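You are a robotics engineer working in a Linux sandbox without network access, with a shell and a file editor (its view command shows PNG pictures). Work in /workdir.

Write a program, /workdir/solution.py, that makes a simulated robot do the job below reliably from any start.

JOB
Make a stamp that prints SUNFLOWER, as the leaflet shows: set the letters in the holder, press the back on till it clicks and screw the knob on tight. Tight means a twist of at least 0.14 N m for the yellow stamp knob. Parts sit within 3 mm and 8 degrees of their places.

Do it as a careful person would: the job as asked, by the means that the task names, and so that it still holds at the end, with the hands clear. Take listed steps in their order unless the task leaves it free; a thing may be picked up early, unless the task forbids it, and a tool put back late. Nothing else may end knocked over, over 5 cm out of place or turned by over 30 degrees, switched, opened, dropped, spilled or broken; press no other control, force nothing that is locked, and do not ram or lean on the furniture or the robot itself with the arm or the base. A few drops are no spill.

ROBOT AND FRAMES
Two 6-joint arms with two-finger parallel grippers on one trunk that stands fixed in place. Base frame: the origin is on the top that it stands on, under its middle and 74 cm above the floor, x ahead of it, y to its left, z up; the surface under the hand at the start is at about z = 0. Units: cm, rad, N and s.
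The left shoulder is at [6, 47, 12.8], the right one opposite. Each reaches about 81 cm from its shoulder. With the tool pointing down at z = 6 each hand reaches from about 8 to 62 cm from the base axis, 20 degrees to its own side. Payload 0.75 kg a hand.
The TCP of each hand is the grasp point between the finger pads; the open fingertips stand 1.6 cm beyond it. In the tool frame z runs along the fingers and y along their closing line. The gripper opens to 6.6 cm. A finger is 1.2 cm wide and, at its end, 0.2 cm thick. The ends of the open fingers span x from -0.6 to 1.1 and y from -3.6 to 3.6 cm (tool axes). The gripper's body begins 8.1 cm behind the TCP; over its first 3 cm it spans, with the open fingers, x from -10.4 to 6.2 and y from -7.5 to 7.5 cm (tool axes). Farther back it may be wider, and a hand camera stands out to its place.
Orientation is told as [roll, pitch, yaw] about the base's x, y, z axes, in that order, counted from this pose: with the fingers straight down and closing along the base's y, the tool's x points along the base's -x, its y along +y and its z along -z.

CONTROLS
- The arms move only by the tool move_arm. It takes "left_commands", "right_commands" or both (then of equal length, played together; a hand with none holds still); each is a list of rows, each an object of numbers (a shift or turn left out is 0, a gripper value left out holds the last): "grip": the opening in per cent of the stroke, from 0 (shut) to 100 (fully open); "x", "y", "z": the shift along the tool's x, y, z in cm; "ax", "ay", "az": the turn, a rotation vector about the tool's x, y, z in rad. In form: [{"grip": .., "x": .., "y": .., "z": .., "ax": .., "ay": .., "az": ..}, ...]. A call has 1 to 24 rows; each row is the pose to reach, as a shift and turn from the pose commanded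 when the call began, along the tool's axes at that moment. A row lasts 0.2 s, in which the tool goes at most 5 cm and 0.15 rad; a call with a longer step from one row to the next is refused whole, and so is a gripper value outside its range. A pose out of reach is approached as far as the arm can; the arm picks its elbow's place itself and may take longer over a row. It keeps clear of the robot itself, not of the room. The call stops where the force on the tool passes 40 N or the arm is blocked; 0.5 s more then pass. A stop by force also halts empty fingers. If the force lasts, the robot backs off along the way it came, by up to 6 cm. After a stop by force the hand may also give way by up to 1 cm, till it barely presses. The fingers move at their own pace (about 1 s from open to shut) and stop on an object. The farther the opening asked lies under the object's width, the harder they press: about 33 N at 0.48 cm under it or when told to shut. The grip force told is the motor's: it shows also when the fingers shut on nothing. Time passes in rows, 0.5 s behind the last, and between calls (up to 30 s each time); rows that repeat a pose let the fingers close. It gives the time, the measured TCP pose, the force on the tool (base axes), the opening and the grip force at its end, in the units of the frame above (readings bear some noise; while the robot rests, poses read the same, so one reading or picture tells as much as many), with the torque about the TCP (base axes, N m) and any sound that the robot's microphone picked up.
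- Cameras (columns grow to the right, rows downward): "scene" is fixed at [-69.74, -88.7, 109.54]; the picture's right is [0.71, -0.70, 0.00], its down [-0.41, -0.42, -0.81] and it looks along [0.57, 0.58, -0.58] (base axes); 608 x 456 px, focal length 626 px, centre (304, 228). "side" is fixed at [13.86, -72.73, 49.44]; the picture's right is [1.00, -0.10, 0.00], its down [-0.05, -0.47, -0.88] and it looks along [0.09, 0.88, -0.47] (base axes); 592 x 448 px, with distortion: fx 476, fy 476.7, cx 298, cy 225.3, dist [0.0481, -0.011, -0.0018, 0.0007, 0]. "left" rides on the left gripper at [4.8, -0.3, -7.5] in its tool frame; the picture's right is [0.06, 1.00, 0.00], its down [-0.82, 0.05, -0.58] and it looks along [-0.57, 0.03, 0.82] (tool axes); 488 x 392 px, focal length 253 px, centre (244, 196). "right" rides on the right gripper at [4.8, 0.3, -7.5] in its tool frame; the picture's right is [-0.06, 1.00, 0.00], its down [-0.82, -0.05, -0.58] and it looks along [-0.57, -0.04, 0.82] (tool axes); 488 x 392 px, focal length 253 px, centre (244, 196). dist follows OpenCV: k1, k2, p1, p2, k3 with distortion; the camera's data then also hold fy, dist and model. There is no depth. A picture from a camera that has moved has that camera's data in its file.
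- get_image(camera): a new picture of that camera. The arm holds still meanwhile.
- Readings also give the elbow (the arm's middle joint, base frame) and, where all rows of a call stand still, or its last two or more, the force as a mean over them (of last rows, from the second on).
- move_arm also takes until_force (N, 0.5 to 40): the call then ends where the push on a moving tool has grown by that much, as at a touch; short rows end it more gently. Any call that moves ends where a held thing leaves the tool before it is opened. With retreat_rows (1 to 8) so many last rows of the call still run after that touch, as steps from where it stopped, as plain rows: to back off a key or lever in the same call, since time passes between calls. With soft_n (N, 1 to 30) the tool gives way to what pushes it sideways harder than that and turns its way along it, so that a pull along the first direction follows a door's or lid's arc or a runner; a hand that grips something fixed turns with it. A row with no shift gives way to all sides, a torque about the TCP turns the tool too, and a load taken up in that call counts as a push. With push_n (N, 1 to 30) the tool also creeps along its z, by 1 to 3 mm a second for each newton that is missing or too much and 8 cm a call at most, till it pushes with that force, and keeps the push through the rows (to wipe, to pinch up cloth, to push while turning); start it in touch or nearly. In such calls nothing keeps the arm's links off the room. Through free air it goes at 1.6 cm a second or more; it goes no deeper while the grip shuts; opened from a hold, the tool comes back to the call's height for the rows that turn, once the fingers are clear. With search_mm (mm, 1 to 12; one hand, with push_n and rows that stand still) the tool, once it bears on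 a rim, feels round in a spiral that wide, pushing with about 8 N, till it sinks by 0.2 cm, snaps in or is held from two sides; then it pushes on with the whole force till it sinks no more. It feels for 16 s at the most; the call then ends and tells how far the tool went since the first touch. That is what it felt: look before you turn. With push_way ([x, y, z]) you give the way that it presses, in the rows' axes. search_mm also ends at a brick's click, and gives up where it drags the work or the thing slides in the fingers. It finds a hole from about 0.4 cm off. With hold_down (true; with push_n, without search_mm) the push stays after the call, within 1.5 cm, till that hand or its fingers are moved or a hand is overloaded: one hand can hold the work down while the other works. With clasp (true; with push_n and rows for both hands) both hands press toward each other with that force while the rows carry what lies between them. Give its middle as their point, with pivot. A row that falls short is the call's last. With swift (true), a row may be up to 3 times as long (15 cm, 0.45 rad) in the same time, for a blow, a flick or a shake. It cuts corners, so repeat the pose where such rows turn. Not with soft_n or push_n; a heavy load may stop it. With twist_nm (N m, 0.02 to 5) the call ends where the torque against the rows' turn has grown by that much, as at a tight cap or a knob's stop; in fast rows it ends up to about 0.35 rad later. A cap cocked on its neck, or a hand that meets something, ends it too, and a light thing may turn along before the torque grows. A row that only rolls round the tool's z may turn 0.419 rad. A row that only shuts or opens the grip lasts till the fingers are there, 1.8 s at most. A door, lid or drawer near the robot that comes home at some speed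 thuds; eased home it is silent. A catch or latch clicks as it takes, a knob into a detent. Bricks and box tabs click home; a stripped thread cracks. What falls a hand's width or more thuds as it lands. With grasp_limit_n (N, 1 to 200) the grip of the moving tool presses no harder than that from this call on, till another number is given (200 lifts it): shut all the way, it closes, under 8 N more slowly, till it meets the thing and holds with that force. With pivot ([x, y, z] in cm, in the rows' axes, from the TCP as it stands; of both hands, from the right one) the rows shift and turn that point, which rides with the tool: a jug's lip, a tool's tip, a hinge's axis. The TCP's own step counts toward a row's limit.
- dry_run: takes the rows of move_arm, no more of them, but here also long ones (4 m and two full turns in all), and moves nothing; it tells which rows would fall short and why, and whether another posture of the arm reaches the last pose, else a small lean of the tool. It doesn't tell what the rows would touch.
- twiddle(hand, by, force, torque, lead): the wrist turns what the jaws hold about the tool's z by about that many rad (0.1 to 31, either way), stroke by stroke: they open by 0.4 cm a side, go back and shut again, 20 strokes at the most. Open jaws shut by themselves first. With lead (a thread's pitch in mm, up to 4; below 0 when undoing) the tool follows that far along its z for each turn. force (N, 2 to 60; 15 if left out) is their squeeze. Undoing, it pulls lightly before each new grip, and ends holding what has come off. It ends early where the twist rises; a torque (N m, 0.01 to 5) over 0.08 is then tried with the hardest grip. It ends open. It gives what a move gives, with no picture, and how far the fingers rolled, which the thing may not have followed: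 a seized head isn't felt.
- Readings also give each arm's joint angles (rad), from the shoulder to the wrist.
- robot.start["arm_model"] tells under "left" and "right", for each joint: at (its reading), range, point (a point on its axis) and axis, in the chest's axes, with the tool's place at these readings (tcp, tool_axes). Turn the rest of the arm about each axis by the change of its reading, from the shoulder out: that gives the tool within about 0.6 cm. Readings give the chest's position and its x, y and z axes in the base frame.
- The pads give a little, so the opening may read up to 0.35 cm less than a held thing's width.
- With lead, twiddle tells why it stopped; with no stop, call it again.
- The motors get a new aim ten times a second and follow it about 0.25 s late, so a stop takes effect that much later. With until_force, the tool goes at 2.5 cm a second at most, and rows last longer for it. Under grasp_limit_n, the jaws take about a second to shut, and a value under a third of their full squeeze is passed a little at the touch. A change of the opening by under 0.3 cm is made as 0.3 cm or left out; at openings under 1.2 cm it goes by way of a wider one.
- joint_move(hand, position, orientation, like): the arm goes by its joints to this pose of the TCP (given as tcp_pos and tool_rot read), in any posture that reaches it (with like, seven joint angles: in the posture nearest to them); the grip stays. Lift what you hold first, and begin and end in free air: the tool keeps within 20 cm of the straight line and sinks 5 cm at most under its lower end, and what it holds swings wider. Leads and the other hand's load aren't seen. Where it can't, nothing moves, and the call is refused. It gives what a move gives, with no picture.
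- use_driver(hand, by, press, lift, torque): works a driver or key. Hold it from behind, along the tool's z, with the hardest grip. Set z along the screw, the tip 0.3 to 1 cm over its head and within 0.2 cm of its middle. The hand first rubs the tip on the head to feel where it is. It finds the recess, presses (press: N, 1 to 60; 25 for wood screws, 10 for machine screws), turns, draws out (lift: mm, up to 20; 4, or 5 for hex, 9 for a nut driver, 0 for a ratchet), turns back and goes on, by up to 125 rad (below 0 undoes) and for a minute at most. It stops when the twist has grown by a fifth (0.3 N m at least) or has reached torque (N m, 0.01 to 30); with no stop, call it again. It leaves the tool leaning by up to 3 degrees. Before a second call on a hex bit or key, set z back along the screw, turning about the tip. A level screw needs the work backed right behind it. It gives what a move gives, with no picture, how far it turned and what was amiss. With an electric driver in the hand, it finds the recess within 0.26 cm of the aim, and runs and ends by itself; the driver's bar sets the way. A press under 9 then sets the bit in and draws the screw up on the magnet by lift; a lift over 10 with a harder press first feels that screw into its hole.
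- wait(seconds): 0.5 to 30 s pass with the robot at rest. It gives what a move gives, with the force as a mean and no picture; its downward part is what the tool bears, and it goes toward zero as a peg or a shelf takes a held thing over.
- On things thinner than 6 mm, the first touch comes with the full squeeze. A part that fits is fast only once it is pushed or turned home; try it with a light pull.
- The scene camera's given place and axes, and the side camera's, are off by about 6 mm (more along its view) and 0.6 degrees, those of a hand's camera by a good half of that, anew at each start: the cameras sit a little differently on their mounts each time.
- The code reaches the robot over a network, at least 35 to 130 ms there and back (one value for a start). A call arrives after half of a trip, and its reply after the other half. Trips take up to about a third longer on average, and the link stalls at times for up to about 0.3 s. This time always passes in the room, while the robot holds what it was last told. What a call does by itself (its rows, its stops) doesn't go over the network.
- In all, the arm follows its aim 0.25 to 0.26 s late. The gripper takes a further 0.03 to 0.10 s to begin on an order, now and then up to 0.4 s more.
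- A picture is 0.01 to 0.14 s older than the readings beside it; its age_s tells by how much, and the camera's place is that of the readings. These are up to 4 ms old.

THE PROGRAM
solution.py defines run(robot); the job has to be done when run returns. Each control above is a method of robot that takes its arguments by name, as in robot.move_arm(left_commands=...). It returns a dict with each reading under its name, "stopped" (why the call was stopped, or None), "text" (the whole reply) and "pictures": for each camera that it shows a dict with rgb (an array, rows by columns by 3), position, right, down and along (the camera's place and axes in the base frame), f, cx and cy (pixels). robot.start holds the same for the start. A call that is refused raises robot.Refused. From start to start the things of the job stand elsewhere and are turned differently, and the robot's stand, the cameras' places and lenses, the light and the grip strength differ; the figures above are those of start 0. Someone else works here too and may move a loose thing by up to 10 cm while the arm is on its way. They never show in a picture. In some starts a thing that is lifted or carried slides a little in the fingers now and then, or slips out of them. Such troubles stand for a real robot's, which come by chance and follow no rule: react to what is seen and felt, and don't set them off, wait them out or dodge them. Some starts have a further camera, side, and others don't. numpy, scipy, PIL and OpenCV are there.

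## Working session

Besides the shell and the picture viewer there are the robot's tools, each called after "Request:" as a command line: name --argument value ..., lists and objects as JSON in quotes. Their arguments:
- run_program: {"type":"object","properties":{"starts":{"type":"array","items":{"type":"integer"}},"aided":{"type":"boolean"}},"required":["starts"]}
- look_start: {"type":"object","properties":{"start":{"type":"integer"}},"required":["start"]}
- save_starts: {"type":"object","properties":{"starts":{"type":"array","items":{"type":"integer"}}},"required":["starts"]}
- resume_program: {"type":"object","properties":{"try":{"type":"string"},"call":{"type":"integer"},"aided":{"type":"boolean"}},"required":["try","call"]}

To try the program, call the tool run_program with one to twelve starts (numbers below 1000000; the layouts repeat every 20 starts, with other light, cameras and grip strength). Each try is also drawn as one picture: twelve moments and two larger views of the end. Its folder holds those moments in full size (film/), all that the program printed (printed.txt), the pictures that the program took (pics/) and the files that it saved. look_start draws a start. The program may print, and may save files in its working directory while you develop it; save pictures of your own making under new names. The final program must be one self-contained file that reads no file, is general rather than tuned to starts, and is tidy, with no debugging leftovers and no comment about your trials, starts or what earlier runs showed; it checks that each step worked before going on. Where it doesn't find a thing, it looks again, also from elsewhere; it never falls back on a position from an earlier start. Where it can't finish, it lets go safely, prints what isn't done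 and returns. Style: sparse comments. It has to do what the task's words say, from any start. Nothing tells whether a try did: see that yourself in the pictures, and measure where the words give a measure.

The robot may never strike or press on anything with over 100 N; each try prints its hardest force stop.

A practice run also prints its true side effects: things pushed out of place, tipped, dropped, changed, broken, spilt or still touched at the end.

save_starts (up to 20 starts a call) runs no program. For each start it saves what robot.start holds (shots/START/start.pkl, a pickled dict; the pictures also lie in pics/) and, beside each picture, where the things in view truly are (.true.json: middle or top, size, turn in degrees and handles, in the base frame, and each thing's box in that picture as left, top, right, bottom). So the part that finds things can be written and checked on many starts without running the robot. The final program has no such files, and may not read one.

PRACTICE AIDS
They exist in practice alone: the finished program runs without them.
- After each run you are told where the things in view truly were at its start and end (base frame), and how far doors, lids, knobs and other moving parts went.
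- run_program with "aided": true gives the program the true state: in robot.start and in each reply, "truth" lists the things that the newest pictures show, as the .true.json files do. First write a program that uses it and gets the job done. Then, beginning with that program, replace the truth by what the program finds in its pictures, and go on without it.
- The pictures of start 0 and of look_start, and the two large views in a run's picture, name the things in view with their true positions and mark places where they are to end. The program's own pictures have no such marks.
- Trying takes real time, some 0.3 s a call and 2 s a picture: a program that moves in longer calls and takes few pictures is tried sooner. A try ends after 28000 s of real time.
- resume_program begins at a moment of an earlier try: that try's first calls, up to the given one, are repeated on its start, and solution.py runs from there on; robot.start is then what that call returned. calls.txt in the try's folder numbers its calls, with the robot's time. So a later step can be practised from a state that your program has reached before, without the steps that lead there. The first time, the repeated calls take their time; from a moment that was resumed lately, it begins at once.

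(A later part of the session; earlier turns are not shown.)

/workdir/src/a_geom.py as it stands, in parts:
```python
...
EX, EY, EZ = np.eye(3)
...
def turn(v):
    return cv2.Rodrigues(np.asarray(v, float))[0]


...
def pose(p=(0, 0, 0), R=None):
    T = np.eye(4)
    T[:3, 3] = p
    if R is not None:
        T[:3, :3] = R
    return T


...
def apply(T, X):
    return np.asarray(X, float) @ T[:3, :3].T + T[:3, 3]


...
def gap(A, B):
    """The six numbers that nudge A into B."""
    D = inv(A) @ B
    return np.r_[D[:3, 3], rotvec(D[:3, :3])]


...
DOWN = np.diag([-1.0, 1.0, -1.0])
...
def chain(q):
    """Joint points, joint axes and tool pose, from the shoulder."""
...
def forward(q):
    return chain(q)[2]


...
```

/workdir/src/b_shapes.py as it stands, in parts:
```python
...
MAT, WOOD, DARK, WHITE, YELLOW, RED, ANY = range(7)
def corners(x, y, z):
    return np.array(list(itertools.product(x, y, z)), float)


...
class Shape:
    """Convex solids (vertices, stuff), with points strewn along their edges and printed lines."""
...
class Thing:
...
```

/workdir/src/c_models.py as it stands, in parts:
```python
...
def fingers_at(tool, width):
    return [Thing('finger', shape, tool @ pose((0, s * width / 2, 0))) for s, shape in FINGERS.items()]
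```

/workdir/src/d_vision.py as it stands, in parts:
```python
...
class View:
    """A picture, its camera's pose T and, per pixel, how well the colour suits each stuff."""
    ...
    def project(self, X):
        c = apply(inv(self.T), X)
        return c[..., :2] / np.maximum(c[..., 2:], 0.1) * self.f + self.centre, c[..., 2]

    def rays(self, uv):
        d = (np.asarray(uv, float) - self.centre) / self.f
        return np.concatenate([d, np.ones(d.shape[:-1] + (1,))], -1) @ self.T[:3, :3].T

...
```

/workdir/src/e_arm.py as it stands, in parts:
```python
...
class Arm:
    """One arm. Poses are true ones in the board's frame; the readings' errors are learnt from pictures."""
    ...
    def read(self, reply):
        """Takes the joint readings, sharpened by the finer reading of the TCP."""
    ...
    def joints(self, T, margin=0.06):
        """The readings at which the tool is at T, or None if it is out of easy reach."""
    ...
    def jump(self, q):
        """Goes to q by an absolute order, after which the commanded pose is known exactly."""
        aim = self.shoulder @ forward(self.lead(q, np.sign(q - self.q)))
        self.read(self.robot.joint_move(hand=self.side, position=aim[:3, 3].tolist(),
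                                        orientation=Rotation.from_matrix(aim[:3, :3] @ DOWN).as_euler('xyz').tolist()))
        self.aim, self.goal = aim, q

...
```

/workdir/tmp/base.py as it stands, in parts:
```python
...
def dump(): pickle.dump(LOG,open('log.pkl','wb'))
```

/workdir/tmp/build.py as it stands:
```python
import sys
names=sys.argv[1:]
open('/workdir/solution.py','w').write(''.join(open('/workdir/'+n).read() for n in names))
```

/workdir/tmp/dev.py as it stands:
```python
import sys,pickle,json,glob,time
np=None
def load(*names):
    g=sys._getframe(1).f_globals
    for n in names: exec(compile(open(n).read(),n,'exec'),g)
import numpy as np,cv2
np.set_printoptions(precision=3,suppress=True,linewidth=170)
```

Request:
resume_program --try "013_start0" --call 74 --aided true

```text
start 0: the program ran to its end; ended at 238 s after 78 calls; force stops 0; side effects: stamp back is still touched; stamp knob is still touched; picture: runs/016_start0/film.png
truly, at the start (base frame, cm): letter o peg middle [45.2, 13.8, 3.1], turned 159.0 degrees; letter f peg middle [33.3, 33.3, 3.1], turned -78.0 degrees; letter s peg middle [39.5, -11.0, 3.1], turned -136.0 degrees; letter w peg middle [31.9, -9.4, 3.1], turned 165.0 degrees; letter e peg middle [17.5, 8.4, 2.2], turned -113.0 degrees; letter r peg middle [29.5, 27.0, 3.1], turned 16.0 degrees; letter n peg middle [19.6, 19.5, 2.2], turned -80.0 degrees; letter l peg middle [25.0, -0.5, 3.1], turned -165.0 degrees; letter u peg middle [17.3, -19.6, 2.2], turned 101.0 degrees; stamp back middle [44.5, -2.8, 2.0], turned -91.0 degrees; yellow stamp knob middle [34.3, 6.8, 2.7], turned -151.0 degrees; letter y peg middle [33.5, -18.5, 3.3], turned -90.0 degrees; letter a peg middle [33.5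, 24.5, 3.3], turned -90.0 degrees; letter holder middle [29.0, 3.0, 4.1], turned -90.0 degrees; letter d peg middle [26.5, 29.0, 3.3], turned -90.0 degrees; stamp board middle [36.5, 3.0, 1.4], turned -90.0 degrees
truly, at the end (base frame, cm): letter o peg middle [45.2, 13.8, 3.1], turned 159.0 degrees; letter f peg middle [33.3, 33.3, 3.1], turned -78.0 degrees; letter s peg middle [39.5, -11.0, 3.1], turned -136.0 degrees; letter w peg middle [31.9, -9.4, 3.1], turned 165.0 degrees; letter e peg middle [17.5, 8.4, 2.2], turned -113.0 degrees; letter r peg middle [29.5, 27.0, 3.1], turned 16.0 degrees; letter n peg middle [19.6, 19.5, 2.2], turned -80.0 degrees; letter l peg middle [25.0, -0.5, 3.1], turned -165.0 degrees; letter u peg middle [17.3, -19.6, 2.2], turned 101.0 degrees; stamp back middle [29.2, 3.0, 6.7], turned -90.0 degrees; yellow stamp knob middle [29.3, 3.0, 8.6], turned -154.0 degrees; letter holder middle [29.1, 3.0, 4.2], turned -90.0 degrees; stamp board middle [36.5, 3.0, 1.4], turned -90.0 degrees; letter a peg middle [33.5, 24.5, 3.3], turned -90.0 degrees; letter y peg middle [33.5, -18.5, 3.3], turned -90.0 degrees; letter d peg middle [26.5, 29.0, 3.3], turned -90.0 degrees
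, 0.15] 2.71 32.5 3.047 
step 216.0 [29.08, 2.5, 8.26] [-0.2, -0.9, 0.5] [0.12, 0.04, 0.21] 2.71 33.1 3.035 
step 216.8 [29.08, 2.52, 8.29] [-1.0, 2.4, -0.1] [-0.02, -0.05, 0.21] 2.71 33.4 3.03 
[([29.0, 3.1, 8.6], -142.0, 0)]
step 217.7 [29.09, 2.51, 8.28] [0.8, -1.7, -0.4] [0.11, 0.05, 0.22] 2.71 32.8 3.019 
step 218.5 [29.09, 2.5, 8.27] [0.5, -1.7, -0.8] [0.13, 0.09, 0.24] 2.71 32.9 3.007 
step 219.2 [29.09, 2.49, 8.26] [-0.4, -2.5, 1.0] [0.09, 0.04, 0.22] 2.71 32.4 2.998 
step 220.0 [29.1, 2.5, 8.26] [-1.0, 0.3, 0.7] [-0.04, -0.14, 0.24] 2.71 33.4 2.986 
step 220.8 [29.09, 2.5, 8.26] [0.5, -2.6, 1.4] [0.03, 0.09, 0.27] 2.71 33.3 2.983 
[([29.1, 3.1, 8.5], -145.0, 0)]
step 221.7 [29.09, 2.5, 8.26] [0.2, -1.5, -0.8] [0.01, -0.11, 0.25] 2.71 33.2 2.929 
step 222.5 [29.1, 2.5, 8.26] [0.3, -2.3, 0.3] [0.04, -0.09, 0.25] 2.71 33.5 2.883 
step 223.3 [29.1, 2.5, 8.27] [-2.1, -0.2, 0.8] [-0.11, -0.08, 0.27] 2.71 33.3 2.834 
step 224.1 [29.1, 2.5, 8.27] [0.6, -3.1, 0.2] [0.11, -0.05, 0.49] 2.71 33.1 2.798 
step 224.8 [29.05, 2.47, 8.28] [-1.6, -3.8, -0.5] [0.01, -0.01, 0.49] 2.69 32.5 2.747 
[([29.0, 3.1, 8.6], -154.0, 0)]
step 225.7 [29.03, 2.48, 8.3] [-0.5, 0.5, 0.1] [-0.12, -0.05, 0.49] 2.69 33.0 2.704 
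step 226.5 [29.03, 2.55, 8.28] [-2.8, 1.8, -0.3] [-0.07, -0.06, 0.56] 2.69 33.1 2.653 
step 227.3 [29.1, 2.56, 8.25] [0.6, -1.6, -0.2] [0.09, 0.07, 0.59] 2.69 33.5 2.604 
step 228.3 [29.15, 2.6, 8.25] [-1.5, 0.6, 0.2] [0.11, 0.05, 0.6] 2.69 32.5 2.557 
step 229.1 [29.19, 2.62, 8.24] [-1.9, 3.9, 0.3] [-0.06, -0.1, 0.61] 2.69 32.4 2.501 
[([29.2, 3.1, 8.6], -154.0, 2)]
step 230.0 [29.2, 2.65, 8.25] [-0.1, 0.0, 0.5] [0.07, 0.09, 0.61] 2.69 32.9 2.457 
step 231.0 [29.22, 2.65, 8.25] [-0.4, 1.0, -0.4] [-0.01, -0.07, 0.52] 2.69 32.8 2.4 
step 231.8 [29.22, 2.65, 8.25] [-0.8, 3.0, 0.5] [-0.08, -0.11, 0.48] 2.69 32.8 2.349 
step 232.6 [29.23, 2.61, 8.25] [-0.8, -1.5, 2.0] [0.12, 0.05, 0.6] 2.69 33.2 2.302 
step 233.5 [29.24, 2.65, 8.26] [-0.5, 1.3, -0.2] [0.05, 0.02, 0.71] 2.69 32.8 2.26 
[([29.2, 3.0, 8.6], -154.0, 2)]
step 234.4 [29.27, 2.68, 8.27] [-2.5, 3.7, -0.4] [-0.13, -0.16, 0.65] 2.69 32.8 2.21 
step 235.3 [29.28, 2.68, 8.27] [0.1, -0.3, 0.3] [0.1, 0.01, 0.63] 2.69 32.8 2.155 
step 236.0 [29.29, 2.68, 8.27] [-1.0, 3.4, -0.9] [-0.14, -0.16, 0.51] 2.69 32.9 2.101 
step 236.8 [29.3, 2.66, 8.28] [-1.1, -0.1, 1.0] [0.11, 0.02, 0.51] 2.69 32.7 2.056 
step 237.6 [29.29, 2.64, 8.28] [-0.2, 2.0, 0.4] [-0.1, -0.1, 0.61] 2.67 33.1 2.011 
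[([29.3, 3.0, 8.6], -154.0, 2)]
```

```bash
cd /workdir; head -48 runs/016_start0/printed.txt | sed 's/, /,/g' | cut -c1-230
```

```text
start 108.9 [29.03,2.48,10.06] [0.5,0.8,11.4] [0.03,0.27,0.03] 3.01 32.7 0.03 
[([29.0,3.0,9.1],-153.0,0)]
roll 114.0 [29.15,2.52,9.98] [-1.1,3.0,10.3] [-0.03,0.07,0.05] 3.01 32.9 -2.752 
[([29.2,3.0,9.1],47.0,1)]
back 118.8 [28.95,2.48,9.34] [-0.4,0.9,0.8] [0.06,0.04,0.03] 4.12 0.0 2.822 
grip 120.4 [28.97,2.43,9.32] [0.7,-1.5,5.9] [0.05,0.23,-0.03] 2.88 13.5 2.833 
roll 128.0 [29.11,2.4,9.24] [0.1,-1.1,-0.1] [-0.05,-0.06,0.02] 2.83 15.0 -2.752 
[([29.0,3.0,9.2],88.0,1)]
back 132.6 [29.0,2.45,9.17] [-0.8,0.4,0.6] [0.03,0.04,0.05] 4.12 0.0 2.822 
grip 134.2 [28.97,2.5,9.05] [0.3,0.1,3.9] [0.06,0.13,-0.04] 2.83 12.8 2.833 
roll 142.6 [29.14,2.47,8.99] [0.5,0.2,0.4] [-0.06,-0.13,0.0] 2.78 15.3 -2.759 
[([29.1,3.0,9.0],129.0,1)]
back 147.1 [29.0,2.45,8.98] [-1.0,0.5,0.3] [0.03,0.04,0.04] 4.07 0.0 2.82 
grip 148.7 [29.01,2.41,8.97] [0.7,-1.5,4.5] [0.07,0.14,-0.02] 2.83 12.7 2.834 
roll 157.5 [29.14,2.46,8.85] [1.1,-0.1,1.0] [-0.1,-0.04,0.08] 2.76 15.3 -2.751 
[([29.0,3.0,9.0],170.0,1)]
back 162.1 [29.01,2.49,8.79] [0.4,-1.2,1.1] [0.09,0.05,0.02] 4.07 0.0 2.829 
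grip 163.4 [28.98,2.44,8.76] [1.1,-1.8,5.7] [0.1,0.01,0.01] 2.81 12.6 2.834 
roll 171.0 [29.1,2.5,8.68] [-0.2,-0.2,0.3] [0.07,-0.13,-0.01] 2.76 15.6 -2.756 
[([29.0,3.0,8.8],-150.0,1)]
back 175.5 [28.93,2.52,8.57] [-0.5,2.4,0.1] [-0.03,0.01,-0.03] 4.07 0.0 2.82 
grip 177.1 [28.92,2.52,8.56] [0.0,1.3,-0.1] [-0.02,0.0,-0.04] 2.76 12.2 2.833 
roll 185.9 [29.09,2.51,8.49] [0.4,-0.4,0.1] [0.01,-0.09,0.02] 2.74 15.8 -2.759 
[([29.1,3.0,8.8],-108.0,1)]
back 190.4 [29.0,2.56,8.44] [-0.3,-0.5,-0.1] [0.05,0.09,0.02] 4.14 0.0 2.824 
grip 191.8 [29.0,2.53,8.44] [-1.1,1.3,0.5] [-0.02,-0.05,-0.06] 2.76 12.9 2.833 
roll 201.0 [29.14,2.51,8.36] [0.5,0.5,0.1] [-0.04,-0.07,0.02] 2.69 15.1 -2.758 
[([29.1,3.0,8.7],-67.0,1)]
back 205.4 [28.98,2.46,8.32] [1.4,-1.4,-0.1] [0.04,0.04,0.01] 4.09 0.2 2.822 
grip 207.0 [28.99,2.44,8.31] [-0.5,1.4,1.1] [-0.01,0.0,0.0] 2.74 13.5 2.831 
roll 209.3 [29.04,2.52,8.3] [0.3,-0.2,0.3] [-0.03,-0.04,-0.18] 2.74 12.8 1.609 stopped in row 7 (left hand): the torque grew by the amount asked; the commanded pose is now the measured one
[([29.1,3.0,8.6],-140.0,1)]
open 210.4 [29.04,2.52,8.3] [0.3,-0.7,0.6] [0.06,0.04,-0.03] 4.14 0.1 1.621 
back 211.8 [29.05,2.48,8.29] [0.4,-1.9,1.2] [0.07,-0.01,0.01] 4.14 0.1 3.053 
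[([29.0,3.0,8.5],-141.0,0)]
grip 212.9 [29.06,2.43,8.25] [0.4,-2.4,4.4] [0.1,-0.02,-0.03] 2.71 32.7 3.06 
step 213.7 [29.06,2.49,8.26] [0.5,1.0,-0.4] [-0.08,-0.07,0.04] 2.71 32.9 3.053 
step 214.5 [29.07,2.5,8.26] [0.0,-0.6,0.5] [0.05,0.03,0.08] 2.71 33.2 3.051 
step 215.2 [29.07,2.5,8.26] [-0.7,0.6,0.2] [-0.06,-0.14,0.15] 2.71 32.5 3.047 
step 216.0 [29.08,2.5,8.26] [-0.2,-0.9,0.5] [0.12,0.04,0.21] 2.71 33.1 3.035 
step 216.8 [29.08,2.52,8.29] [-1.0,2.4,-0.1] [-0.02,-0.05,0.21] 2.71 33.4 3.03 
[([29.0,3.1,8.6],-142.0,0)]
step 217.7 [29.09,2.51,8.28] [0.8,-1.7,-0.4] [0.11,0.05,0.22] 2.71 32.8 3.019 
step 218.5 [29.09,2.5,8.27] [0.5,-1.7,-0.8] [0.13,0.09,0.24] 2.71 32.9 3.007 
step 219.2 [29.09,2.49,8.26] [-0.4,-2.5,1.0] [0.09,0.04,0.22] 2.71 32.4 2.998 
step 220.0 [29.1,2.5,8.26] [-1.0,0.3,0.7] [-0.04,-0.14,0.24] 2.71 33.4 2.986 
step 220.8 [29.09,2.5,8.26] [0.5,-2.6,1.4] [0.03,0.09,0.27] 2.71 33.3 2.983 
[([29.1,3.1,8.5],-145.0,0)]
```

```bash
cd /workdir; python - <<'E'
import cv2,numpy as np
a=cv2.imread('shots/3/pics/'+[f for f in __import__('os').listdir('shots/3/pics') if f.endswith('scene.png')][0]); 
import glob
b=cv2.imread(glob.glob('shots/0/pics/*side.png')[0]); b=cv2.resize(b,(608,456))
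cv2.imwrite('tmp/a.png',cv2.resize(np.hstack([a,b]),None,fx=1.5,fy=1.5,interpolation=cv2.INTER_CUBIC))
E
python - <<'E'
import json,glob,numpy as np
P=[]
for k in range(20):
    T={}
    for f in glob.glob(f'/workdir/shots/{k}/pics/*.true.json'):
        j=json.load(open(f))
        for t in (j['things'] if isinstance(j,dict) else j): T[t['name']]=t
    B=np.r_[T['stamp board']['centre'][:2],0]
    P+=[np.array(t['centre'])-B for n,t in T.items() if 'peg' in n]
    if 'stamp leaflet' in T: print(k,T['stamp leaflet'],B)
P=np.array(P); print(P.min(0),P.max(0))
import cv2
im=np.full((500,1000,3),255,np.uint8)
f=lambda x,y:(int(500-10*y),int(200-10*x))
cv2.rectangle(im,f(16,36),f(-16,-36),(200,150,0))
for p in P: cv2.circle(im,f(*p[:2]),3,(0,0,255) if p[2]<2.1 or 2.3<p[2]<2.9 else (0,0,0),-1)
cv2.imwrite('/workdir/tmp/b.png',im)
E
```

```text
9 {'name': 'stamp leaflet', 'centre': [58.3, -2.0, 13.3], 'size': [42.0, 19.3, 26.5], 'yaw': -90.0, 'tilt': 0, 'foot_top_z': [0.0, 26.5], 'box': [0, 161, 326, 392]} [31.5 -2.   0. ]
[-21.8 -35.    0.8] [12.2 35.3  3.3]
```

View /workdir/tmp/a.png

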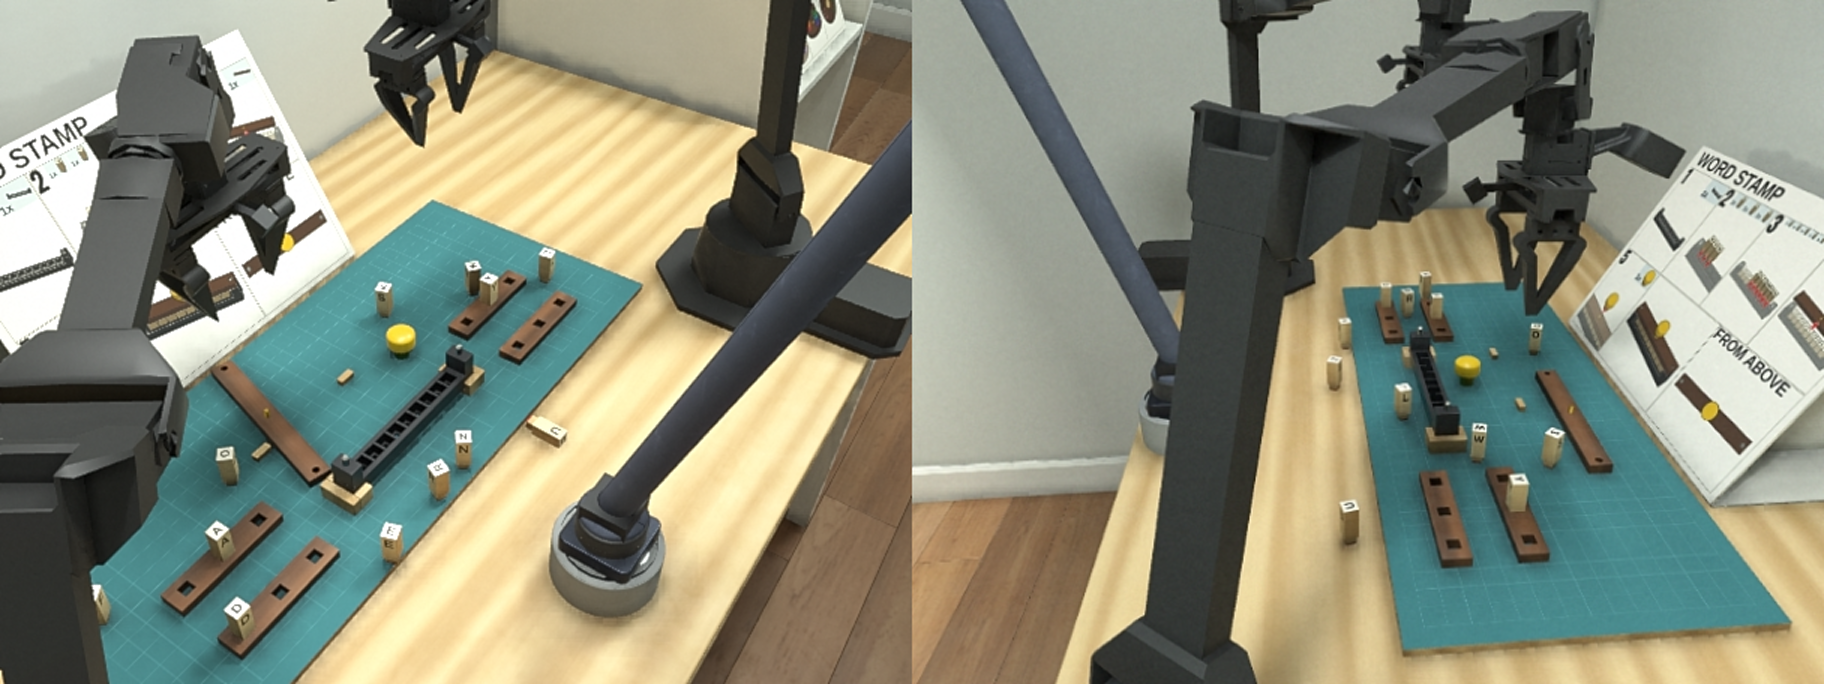

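View /workdir/tmp/b.png

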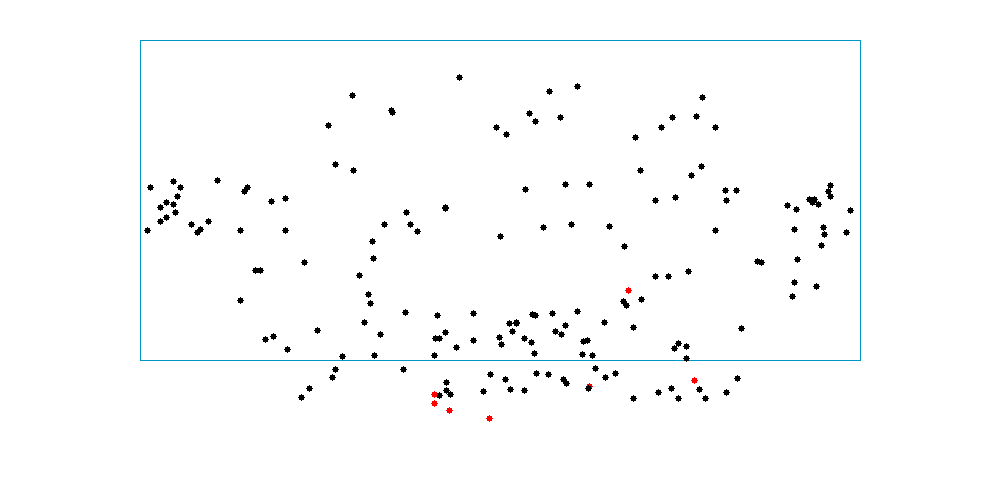

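```bash
cd /workdir; cat > tmp/x7.py <<'E'

import pickle
def toolat(p,yaw,tilt=0): return pose(p,turn(yaw*EZ)@DOWN@turn(tilt*EY))
def run(robot):
    arms={h:Arm(robot,h,np.eye(4)) for h in('left','right')}; rng=np.random.default_rng(1); out=[]
    for a in arms.values(): a.jump(a.joints(toolat((34,a.sign*52,28),0)))
    a=arms['left']; a.jump(a.joints(toolat((30,25,20),0)))
    while len(out)<900:
        T=toolat((rng.uniform(7,22),rng.uniform(-8,14),rng.choice([3.5,10,18])),rng.uniform(-np.pi,np.pi),rng.uniform(-.8,.6)); q=a.joints(T)
        if q is None: continue
        V=pose((32-T[0,3],14-T[1,3],14-T[2,3]))@T; qv=a.joints(V)
        if qv is None or abs(qv-q).max()>1.2: continue
        q0=a.q; rows=[dict(zip(('x','y','z','ax','ay','az'),gap(a.aim,X).tolist())) for X in [a.shoulder@forward((q0+qv)/2),V,T]]
        try: r=robot.dry_run(left_commands=rows)['text']
        except robot.Refused as e: r='refused '+str(e)
        out.append((T,q,r))
        if len(out)<5: print(r)
    pickle.dump(out,open('probe.pkl','wb'))
E
python tmp/build.py src/a_geom.py src/b_shapes.py src/c_models.py src/d_vision.py src/e_arm.py tmp/x7.py
```

```text
(no output)
```

Request:
run_program --starts '[0]' --aided true

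```text
start 0: the program ran to its end; ended at 86 s after 903 calls; force stops 0; side effects: none; picture: runs/017_start0/film.png
truly, at the start (base frame, cm): letter o peg middle [45.2, 13.8, 3.1], turned 159.0 degrees; letter f peg middle [33.3, 33.3, 3.1], turned -78.0 degrees; letter s peg middle [39.5, -11.0, 3.1], turned -136.0 degrees; letter w peg middle [31.9, -9.4, 3.1], turned 165.0 degrees; letter e peg middle [17.5, 8.4, 2.2], turned -113.0 degrees; letter r peg middle [29.5, 27.0, 3.1], turned 16.0 degrees; letter n peg middle [19.6, 19.5, 2.2], turned -80.0 degrees; letter l peg middle [25.0, -0.5, 3.1], turned -165.0 degrees; letter u peg middle [17.3, -19.6, 2.2], turned 101.0 degrees; stamp back middle [44.5, -2.8, 2.0], turned -91.0 degrees; yellow stamp knob middle [34.3, 6.8, 2.7], turned -151.0 degrees; letter y peg middle [33.5, -18.5, 3.3], turned -90.0 degrees; letter a peg middle [33.5, 24.5, 3.3], turned -90.0 degrees; letter holder middle [29.0, 3.0, 4.1], turned -90.0 degrees; letter d peg middle [26.5, 29.0, 3.3], turned -90.0 degrees; stamp board middle [36.5, 3.0, 1.4], turned -90.0 degrees
truly, at the end (base frame, cm): letter o peg middle [45.2, 13.8, 3.1], turned 159.0 degrees; letter f peg middle [33.3, 33.3, 3.1], turned -78.0 degrees; letter s peg middle [39.5, -11.0, 3.1], turned -136.0 degrees; letter w peg middle [31.9, -9.4, 3.1], turned 165.0 degrees; letter e peg middle [17.5, 8.4, 2.2], turned -113.0 degrees; letter r peg middle [29.5, 27.0, 3.1], turned 16.0 degrees; letter n peg middle [19.6, 19.5, 2.2], turned -80.0 degrees; letter l peg middle [25.0, -0.5, 3.1], turned -165.0 degrees; letter u peg middle [17.3, -19.6, 2.2], turned 101.0 degrees; stamp back middle [44.5, -2.8, 2.0], turned -91.0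 degrees; yellow stamp knob middle [34.3, 6.8, 2.7], turned -151.0 degrees; letter a peg middle [33.5, 24.5, 3.3], turned -90.0 degrees; letter d peg middle [26.5, 29.0, 3.3], turned -90.0 degrees; letter holder middle [29.0, 3.0, 4.1], turned -90.0 degrees; stamp board middle [36.5, 3.0, 1.4], turned -90.0 degrees; stamp leaflet middle [63.3, 3.0, 13.3], turned -90.0 degrees
left hand would fall short: row 2, 3 (row 2: joint 6 at its end (1 is at the shoulder); short by 0.9 cm and 0.593 rad; another posture of the arm reaches the last pose)
left hand would fall short: row 3 (row 3: the arm would meet the robot's body; short by 1.9 cm and 0.0 rad; no clear posture reaches the last pose from here; it does with the tool turned by [-0.227, 0.14, 0.0] rad about the base axes)
left hand would fall short: row 3 (row 3: the arm would meet the robot's body; short by 5.8 cm and 0.0 rad; no clear posture reaches the last pose from here; it does with the tool turned by [-0.244, 0.436, 0.157] rad about the base axes)
left hand would fall short: row 3 (row 3: the arm would meet the robot's body; short by 1.2 cm and 0.0 rad; no clear posture reaches the last pose from here; it does with the tool turned by [0.175, 0.192, -0.07] rad about the base axes)
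```

```bash
cd /workdir; cat > tmp/p1.py <<'E'
from dev import *
load('src/a_geom.py','src/b_shapes.py','src/c_models.py')
import re,collections
from scipy.optimize import minimize,differential_evolution
D=pickle.load(open('runs/017_start0/probe.pkl','rb'))
print(collections.Counter(re.sub(r'[-\d.]+','#',r)[:75] for _,_,r in D).most_common(8))
X=[];Y=[];S=[]
for T,q,r in D:
    if 'row 3 (row 3: the arm would meet' in r: X.append((T,q)); Y.append(1); S.append(float(re.search(r'short by ([\d.]+)',r)[1]))
    elif 'fall short' not in r and 'refused' not in r: X.append((T,q)); Y.append(0); S.append(0)
Y=np.array(Y); Ts=np.array([x[0] for x in X]); print(len(Y),Y.mean())
def box(x,y,z,n=4): return corners(*[np.linspace(a,b,n) for a,b in(x,y,z)])
def dist(p):
    r0,h0,r1,lean,z0,bx,by,bz0,bz1,rx,ry,rz,cx=p
    P=np.vstack([box((bx,-3),(-by,by),(bz0,bz1)),box((-rx,rx),(-ry,ry),(rz,-8.1)),box((3,cx),(-1.5,1.5),(-10,-7.5),2),box((-1,1),(-3.6,3.6),(0,1.6),2),box((-2.3,2.3),(-6,6),(-8,-4.5),2),box((-2.5,2.5),(-2.5,2.5),(-22,-10),3)])
    W=np.einsum('nij,pj->npi',Ts[:,:3,:3],P)+Ts[:,None,:3,3]
    a=np.hypot(W[...,0],W[...,1])-r0; b=W[...,2]-h0
    d0=np.hypot(np.maximum(a,0),np.maximum(b,0))+np.minimum(np.maximum(a,b),0)
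    u=np.array([-np.sin(lean),0,np.cos(lean)]); V=W-[0,0,z0]; t=np.maximum(V@u,0); d1=norm(V-t[...,None]*u,axis=2)-r1
    return np.minimum(d0,d1).min(1)
f=lambda p:np.logaddexp(0,(2*Y-1)*dist(p)/.3).sum()
p0=np.array([6,8,3,.4,8,-11,2.5,-17,-9,2.5,7.5,-11,6.2])
r=minimize(f,p0,method='Powell',options=dict(maxfev=2500)); d=dist(r.x); print(r.x,r.fun,((d<0)!=Y).sum(),np.sort(d[Y==1])[-8:],np.sort(d[Y==0])[:8])
E
python tmp/p1.py
```

```text
[("left hand would fall short: row # (row #: the arm would meet the robot's bo", 440), ('every row is in reach', 348), ('left hand would fall short: row #, # (row #: joint # at its end (# is at th', 110), ('left hand would fall short: row #, # (row #: joint #, # at its end (# is at', 2)]
788 0.5583756345177665
[ -4.597  17.086   7.842   0.065 -84.977   4.582  15.614 -27.935 -11.862  13.225   8.993 -33.231  12.271] 201.51377400962622 67 [1.601 1.811 1.945 2.141 2.672 2.872 2.898 3.14 ] [-1.761 -1.504 -1.443 -1.284 -1.218 -1.081 -1.047 -1.008]
```

```bash
cd /workdir; cat > tmp/p2.py <<'E'
from dev import *
load('src/a_geom.py','src/b_shapes.py','src/c_models.py','src/d_vision.py')
def hit(k,c,uv,ax=1,val=0):
    v=View(pickle.load(open(f'shots/{k}/start.pkl','rb'))['pictures'][c]); d=v.rays(np.array(uv)); o=v.T[:3,3]; return o+d*((val-o[ax])/d[:,ax])[:,None]
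s=lambda p:[((x/1.5-608)*592/608,y/1.5*448/456) for x,y in p]
print(hit(0,'side',s([(1160,345),(985,0),(963,0),(1005,0),(1143,345),(1140,420),(1145,445)])))
print(hit(3,'scene',np.array([(625,495),(900,180),(605,545),(549,545),(663,545),(612,510)])/1.5))
print(hit(3,'scene',np.array([(549,560),(663,560),(605,614)])/1.5,2,0))
print('leaflet',hit(0,'side',s([(1713,503),(1572,322)]),2,0)-[36.5,3,0],hit(0,'side',s([(1703,147)]),1,24)-[36.5,3,0])
E
python tmp/p2.py
```

```text
[[ -2.227   0.     11.632]
 [-12.47    0.     46.183]
 [-14.287   0.     46.191]
 [-10.81    0.     46.176]
 [ -4.036   0.     11.725]
 [ -5.768   0.      1.924]
 [ -5.706   0.     -1.637]]
[[ -1.492   0.     12.046]
 [-12.699   0.     46.714]
 [ -0.588   0.      4.281]
 [  4.811   0.     -0.219]
 [ -5.528   0.      8.398]
 [ -0.632   0.      9.365]]
[[ 3.885  1.55   0.   ]
 [-4.672 -4.551  0.   ]
 [-3.023  3.468  0.   ]]
leaflet [[ 17.666 -21.167  -0.   ]
 [ 17.581  20.977   0.   ]] [[32.596 21.    26.281]]
```

```bash
cd /workdir; python - <<'E'
s=open('tmp/p1.py').read()
s=s[:s.index('def box')]+'''
Q=np.array([x[1] for x in X]); S=np.array(S)
J=np.array([chain(q)[0] for q in Q])+[6,47,12.8]
def box(x,y,z,n=4): return corners(*[np.linspace(a,b,n) for a,b in(x,y,z)])
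def trunk(W,r0,h0,r1,x0,lean):
    a=np.hypot(W[...,0],W[...,1])-r0; b=W[...,2]-h0
    d0=np.hypot(np.maximum(a,0),np.maximum(b,0))+np.minimum(np.maximum(a,b),0)
    u=np.array([-np.sin(lean),0,np.cos(lean)]); V=W-[x0,0,10]; t=np.maximum(V@u,0); d1=norm(V-t[...,None]*u,axis=2)-r1
    return np.minimum(d0,d1)
def parts(p):
    m,r0,h0,r1,x0,lean,bx,by,bz0,bz1,rx,ry,rz,cx,wr=p
    Ps=[box((bx,-3),(-by,by),(bz0,bz1),3),box((-rx,rx),(-ry,ry),(rz,-8.1),3),box((3,cx),(-1.5,1.5),(-10,-7.5),2),box((-1,1),(-3.6,3.6),(0,1.6),2),box((-2.3,2.3),(-6,6),(-8,-4.5),2),box((-wr,wr),(-wr,wr),(-23,-10),3)]
    return np.array([trunk(np.einsum('nij,pj->npi',Ts[:,:3,:3],P)+Ts[:,None,:3,3],r0,h0,r1,x0,lean).min(1) for P in Ps])-m
dist=lambda p:parts(p).min(0)
p0=np.array([2,5.3,8,2,-1.5,.3,-11,2.5,-17,-9,2.5,7.5,-11,6.2,3]); sg=np.array([3,2,4,2,3,.15,2,1,3,2,1,1,2,1,1])
f=lambda z:np.logaddexp(0,(2*Y-1)*dist(p0+z*sg)/.4).sum()+z@z
r=minimize(f,0*p0,method='BFGS',options=dict(maxiter=60,eps=1e-2)); p=p0+r.x*sg; d=dist(p); print(p,r.fun,((d<0)!=Y).sum(),np.sort(d[Y==1])[-8:],np.sort(d[Y==0])[:8])
print(np.bincount(parts(p).argmin(0)[Y==1]))
for z in(3.5,10,18):
  k=Ts[:,2,3]==z; R=np.hypot(Ts[:,0,3],Ts[:,1,3]); print(z,[(a,round(Y[k&(R>a)&(R<a+3)].mean(),2)) for a in range(8,25,3)])
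'''
open('tmp/p1.py','w').write(s)
E
python tmp/p1.py
```

```text
[("left hand would fall short: row # (row #: the arm would meet the robot's bo", 440), ('every row is in reach', 348), ('left hand would fall short: row #, # (row #: joint # at its end (# is at th', 110), ('left hand would fall short: row #, # (row #: joint #, # at its end (# is at', 2)]
788 0.5583756345177665
[  6.265   0.222  11.832   8.919  -8.973  -0.06   -8.623   3.151 -17.915 -13.058   2.453   9.142 -14.809   5.453   6.568] 207.11138656186418 55 [1.591 1.605 1.677 2.041 2.151 2.187 2.502 3.832] [-1.876 -1.764 -1.624 -1.418 -1.236 -1.007 -0.999 -0.867]
[ 20 152   1   0   0 267]
3.5 [(8, np.float64(0.91)), (11, np.float64(0.79)), (14, np.float64(0.67)), (17, np.float64(0.42)), (20, np.float64(0.16)), (23, np.float64(0.07))]
10 [(8, np.float64(0.87)), (11, np.float64(0.75)), (14, np.float64(0.69)), (17, np.float64(0.45)), (20, np.float64(0.24)), (23, np.float64(0.0))]
18 [(8, np.float64(0.86)), (11, np.float64(0.86)), (14, np.float64(0.63)), (17, np.float64(0.39)), (20, np.float64(0.25)), (23, np.float64(0.29))]
```

```bash
cd /workdir; python - <<'E'
s=open('tmp/p1.py').read()
s=s[:s.index('def box')]+'''
W=J[:,3]; br=Ts[:,:3,3]+Ts[:,:3,:3]@[-10,0,-13]; bd=Ts[:,:3,3]+Ts[:,:3,:3]@[0,0,-10]
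F=dict(wx=W[:,0],wy=W[:,1],wz=W[:,2],tx=Ts[:,0,3],ty=Ts[:,1,3],bx=br[:,0],by=br[:,1],q4=Q[:,3],q5=Q[:,4],q6=Q[:,5],dx=bd[:,0],dy=bd[:,1],dz=bd[:,2],bz=br[:,2])
ims=[]
for a,b in(('wx','wy'),('dx','dy'),('bx','by'),('wx','wz'),('dx','dz'),('q6','q5')):
    im=np.full((450,450,3),255,np.uint8); A,B=F[a],F[b]
    for x,y,c,sh in zip(A,B,Y,S): cv2.circle(im,(int(20+410*(x-A.min())/np.ptp(A)),int(430-410*(y-B.min())/np.ptp(B))),3,((0,0,255) if sh>3 else (0,160,255)) if c else (200,0,0),-1)
    cv2.putText(im,f'{a} {A.min():.1f}..{A.max():.1f} {b} {B.min():.1f}..{B.max():.1f}',(5,12),0,.5,(0,0,0)); ims.append(im)
cv2.imwrite('tmp/a.png',np.vstack([np.hstack(ims[:3]),np.hstack(ims[3:])]))
'''
open('tmp/p3.py','w').write(s)
E
python tmp/p3.py
```

```text
[("left hand would fall short: row # (row #: the arm would meet the robot's bo", 440), ('every row is in reach', 348), ('left hand would fall short: row #, # (row #: joint # at its end (# is at th', 110), ('left hand would fall short: row #, # (row #: joint #, # at its end (# is at', 2)]
788 0.5583756345177665
```

View /workdir/tmp/a.png

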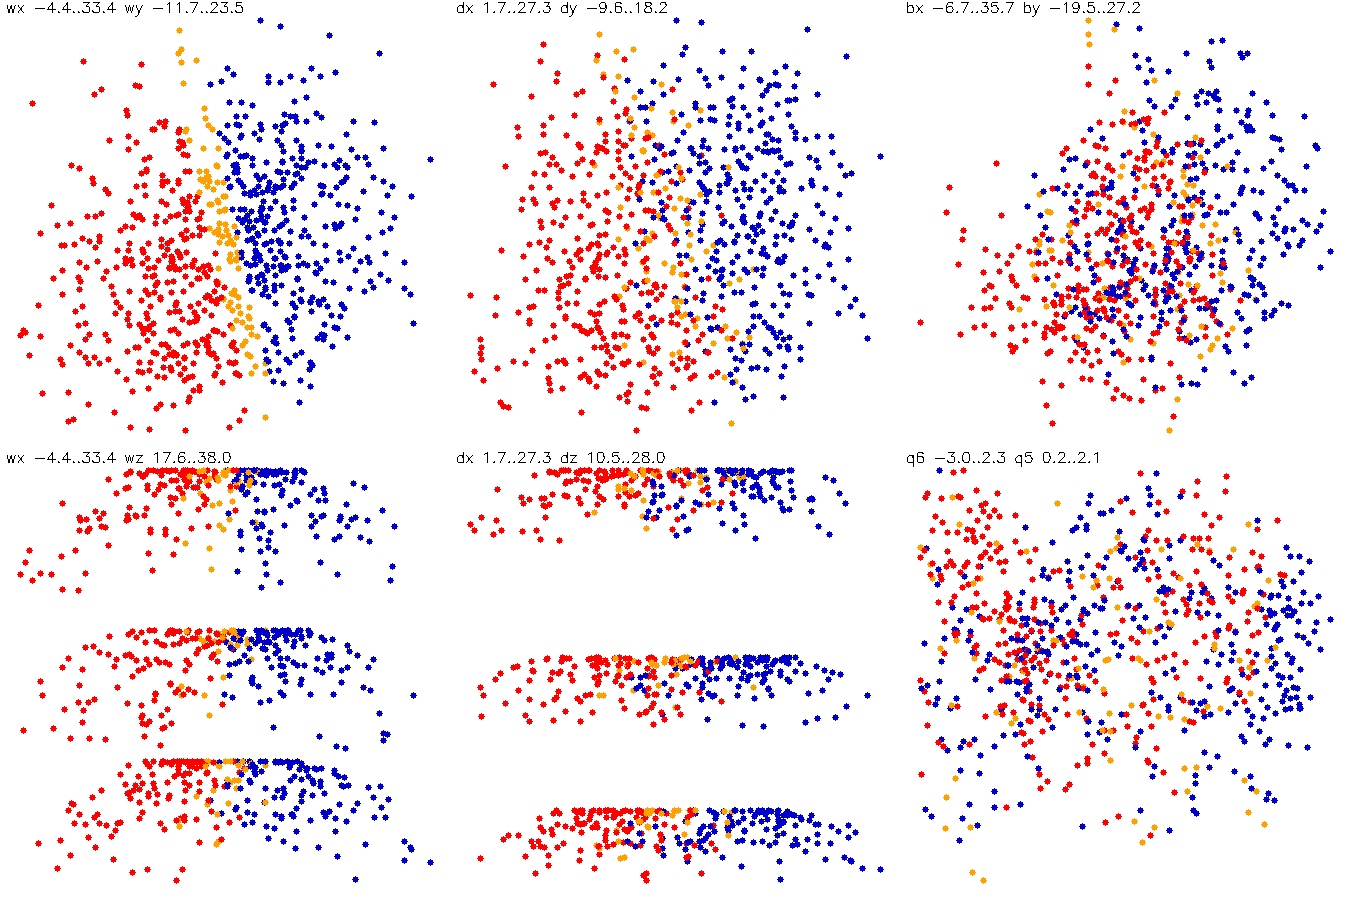

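```bash
cd /workdir; python - <<'E'
s=open('tmp/p1.py').read()
s=s[:s.index('def box')]+'''
q1=Q[:,0]; print('fail, largest q1',np.sort(q1[Y==1])[-14:]); print('ok, smallest q1',np.sort(q1[Y==0])[:14])
k=(Y==1)&(q1>-1.345)
for T,q,sh in zip(Ts[k],Q[k],S[k]): print(T[:3,3],q,sh,T[:3,3]+T[:3,:3]@[-10,0,-13])
'''
open('tmp/p3.py','w').write(s)
E
python tmp/p3.py | head -30
```

```text
[("left hand would fall short: row # (row #: the arm would meet the robot's bo", 440), ('every row is in reach', 348), ('left hand would fall short: row #, # (row #: joint # at its end (# is at th', 110), ('left hand would fall short: row #, # (row #: joint #, # at its end (# is at', 2)]
788 0.5583756345177665
fail, largest q1 [-1.355 -1.354 -1.353 -1.352 -1.352 -1.351 -1.35  -1.35  -1.348 -1.348 -1.348 -1.347 -1.346 -1.344]
ok, smallest q1 [-1.346 -1.344 -1.344 -1.344 -1.343 -1.342 -1.341 -1.34  -1.34  -1.34  -1.339 -1.339 -1.339 -1.339]
[18.328 -6.561 10.   ] [-1.344  0.728  0.886 -0.002  1.499  0.056] 0.4 [ 19.959 -16.033  23.29 ]
```

```bash
cd /workdir; cat > tmp/p4.py <<'E'
from dev import *
load('src/a_geom.py','src/b_shapes.py','src/c_models.py','src/d_vision.py')
boxes=[((-2.6,2.6),(-7.5,7.5),(-11.5,-8.1)),((2.6,6.2),(-1.5,1.5),(-10,-6.8)),((-13,-2.6),(-2.6,2.6),(-17,-9)),((-3.2,3.2),(-3.2,3.2),(-23,-11.5))]
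H=Shape([(corners(*b),DARK) for b in boxes]); ims=[]
for k,c,side in((0,'side','right'),(3,'scene','left'),(3,'scene','right'),(6,'side','right')):
    st=pickle.load(open(f'shots/{k}/start.pkl','rb'))
    if c not in st['pictures']: continue
    v=View(st['pictures'][c]); T=pose(st[side+'_tcp_pos'],Rotation.from_euler('xyz',st[side+'_tool_rot']).as_matrix()@DOWN); S=3
    im=cv2.resize((255*(v.rgb[...,::-1]/255)**.6).clip(0,255).astype(np.uint8),None,fx=S,fy=S,interpolation=cv2.INTER_CUBIC)
    for t in [Thing('h',H,T)]+fingers_at(T,6.6):
        for p in v.project(apply(t.T,t.shape.points[::3]))[0]: cv2.circle(im,tuple(((p+.5)*S).astype(int)),1,(255,0,255),-1)
    u=(v.project(apply(T,[-2,0,-9]))[0]*S).astype(int); im=np.pad(im,((300,300),(300,300),(0,0))); ims.append(im[u[1]:u[1]+600,u[0]+50:u[0]+550])
cv2.imwrite('tmp/a.png',np.hstack(ims))
E
python tmp/p4.py
```

```text
(no output)
```

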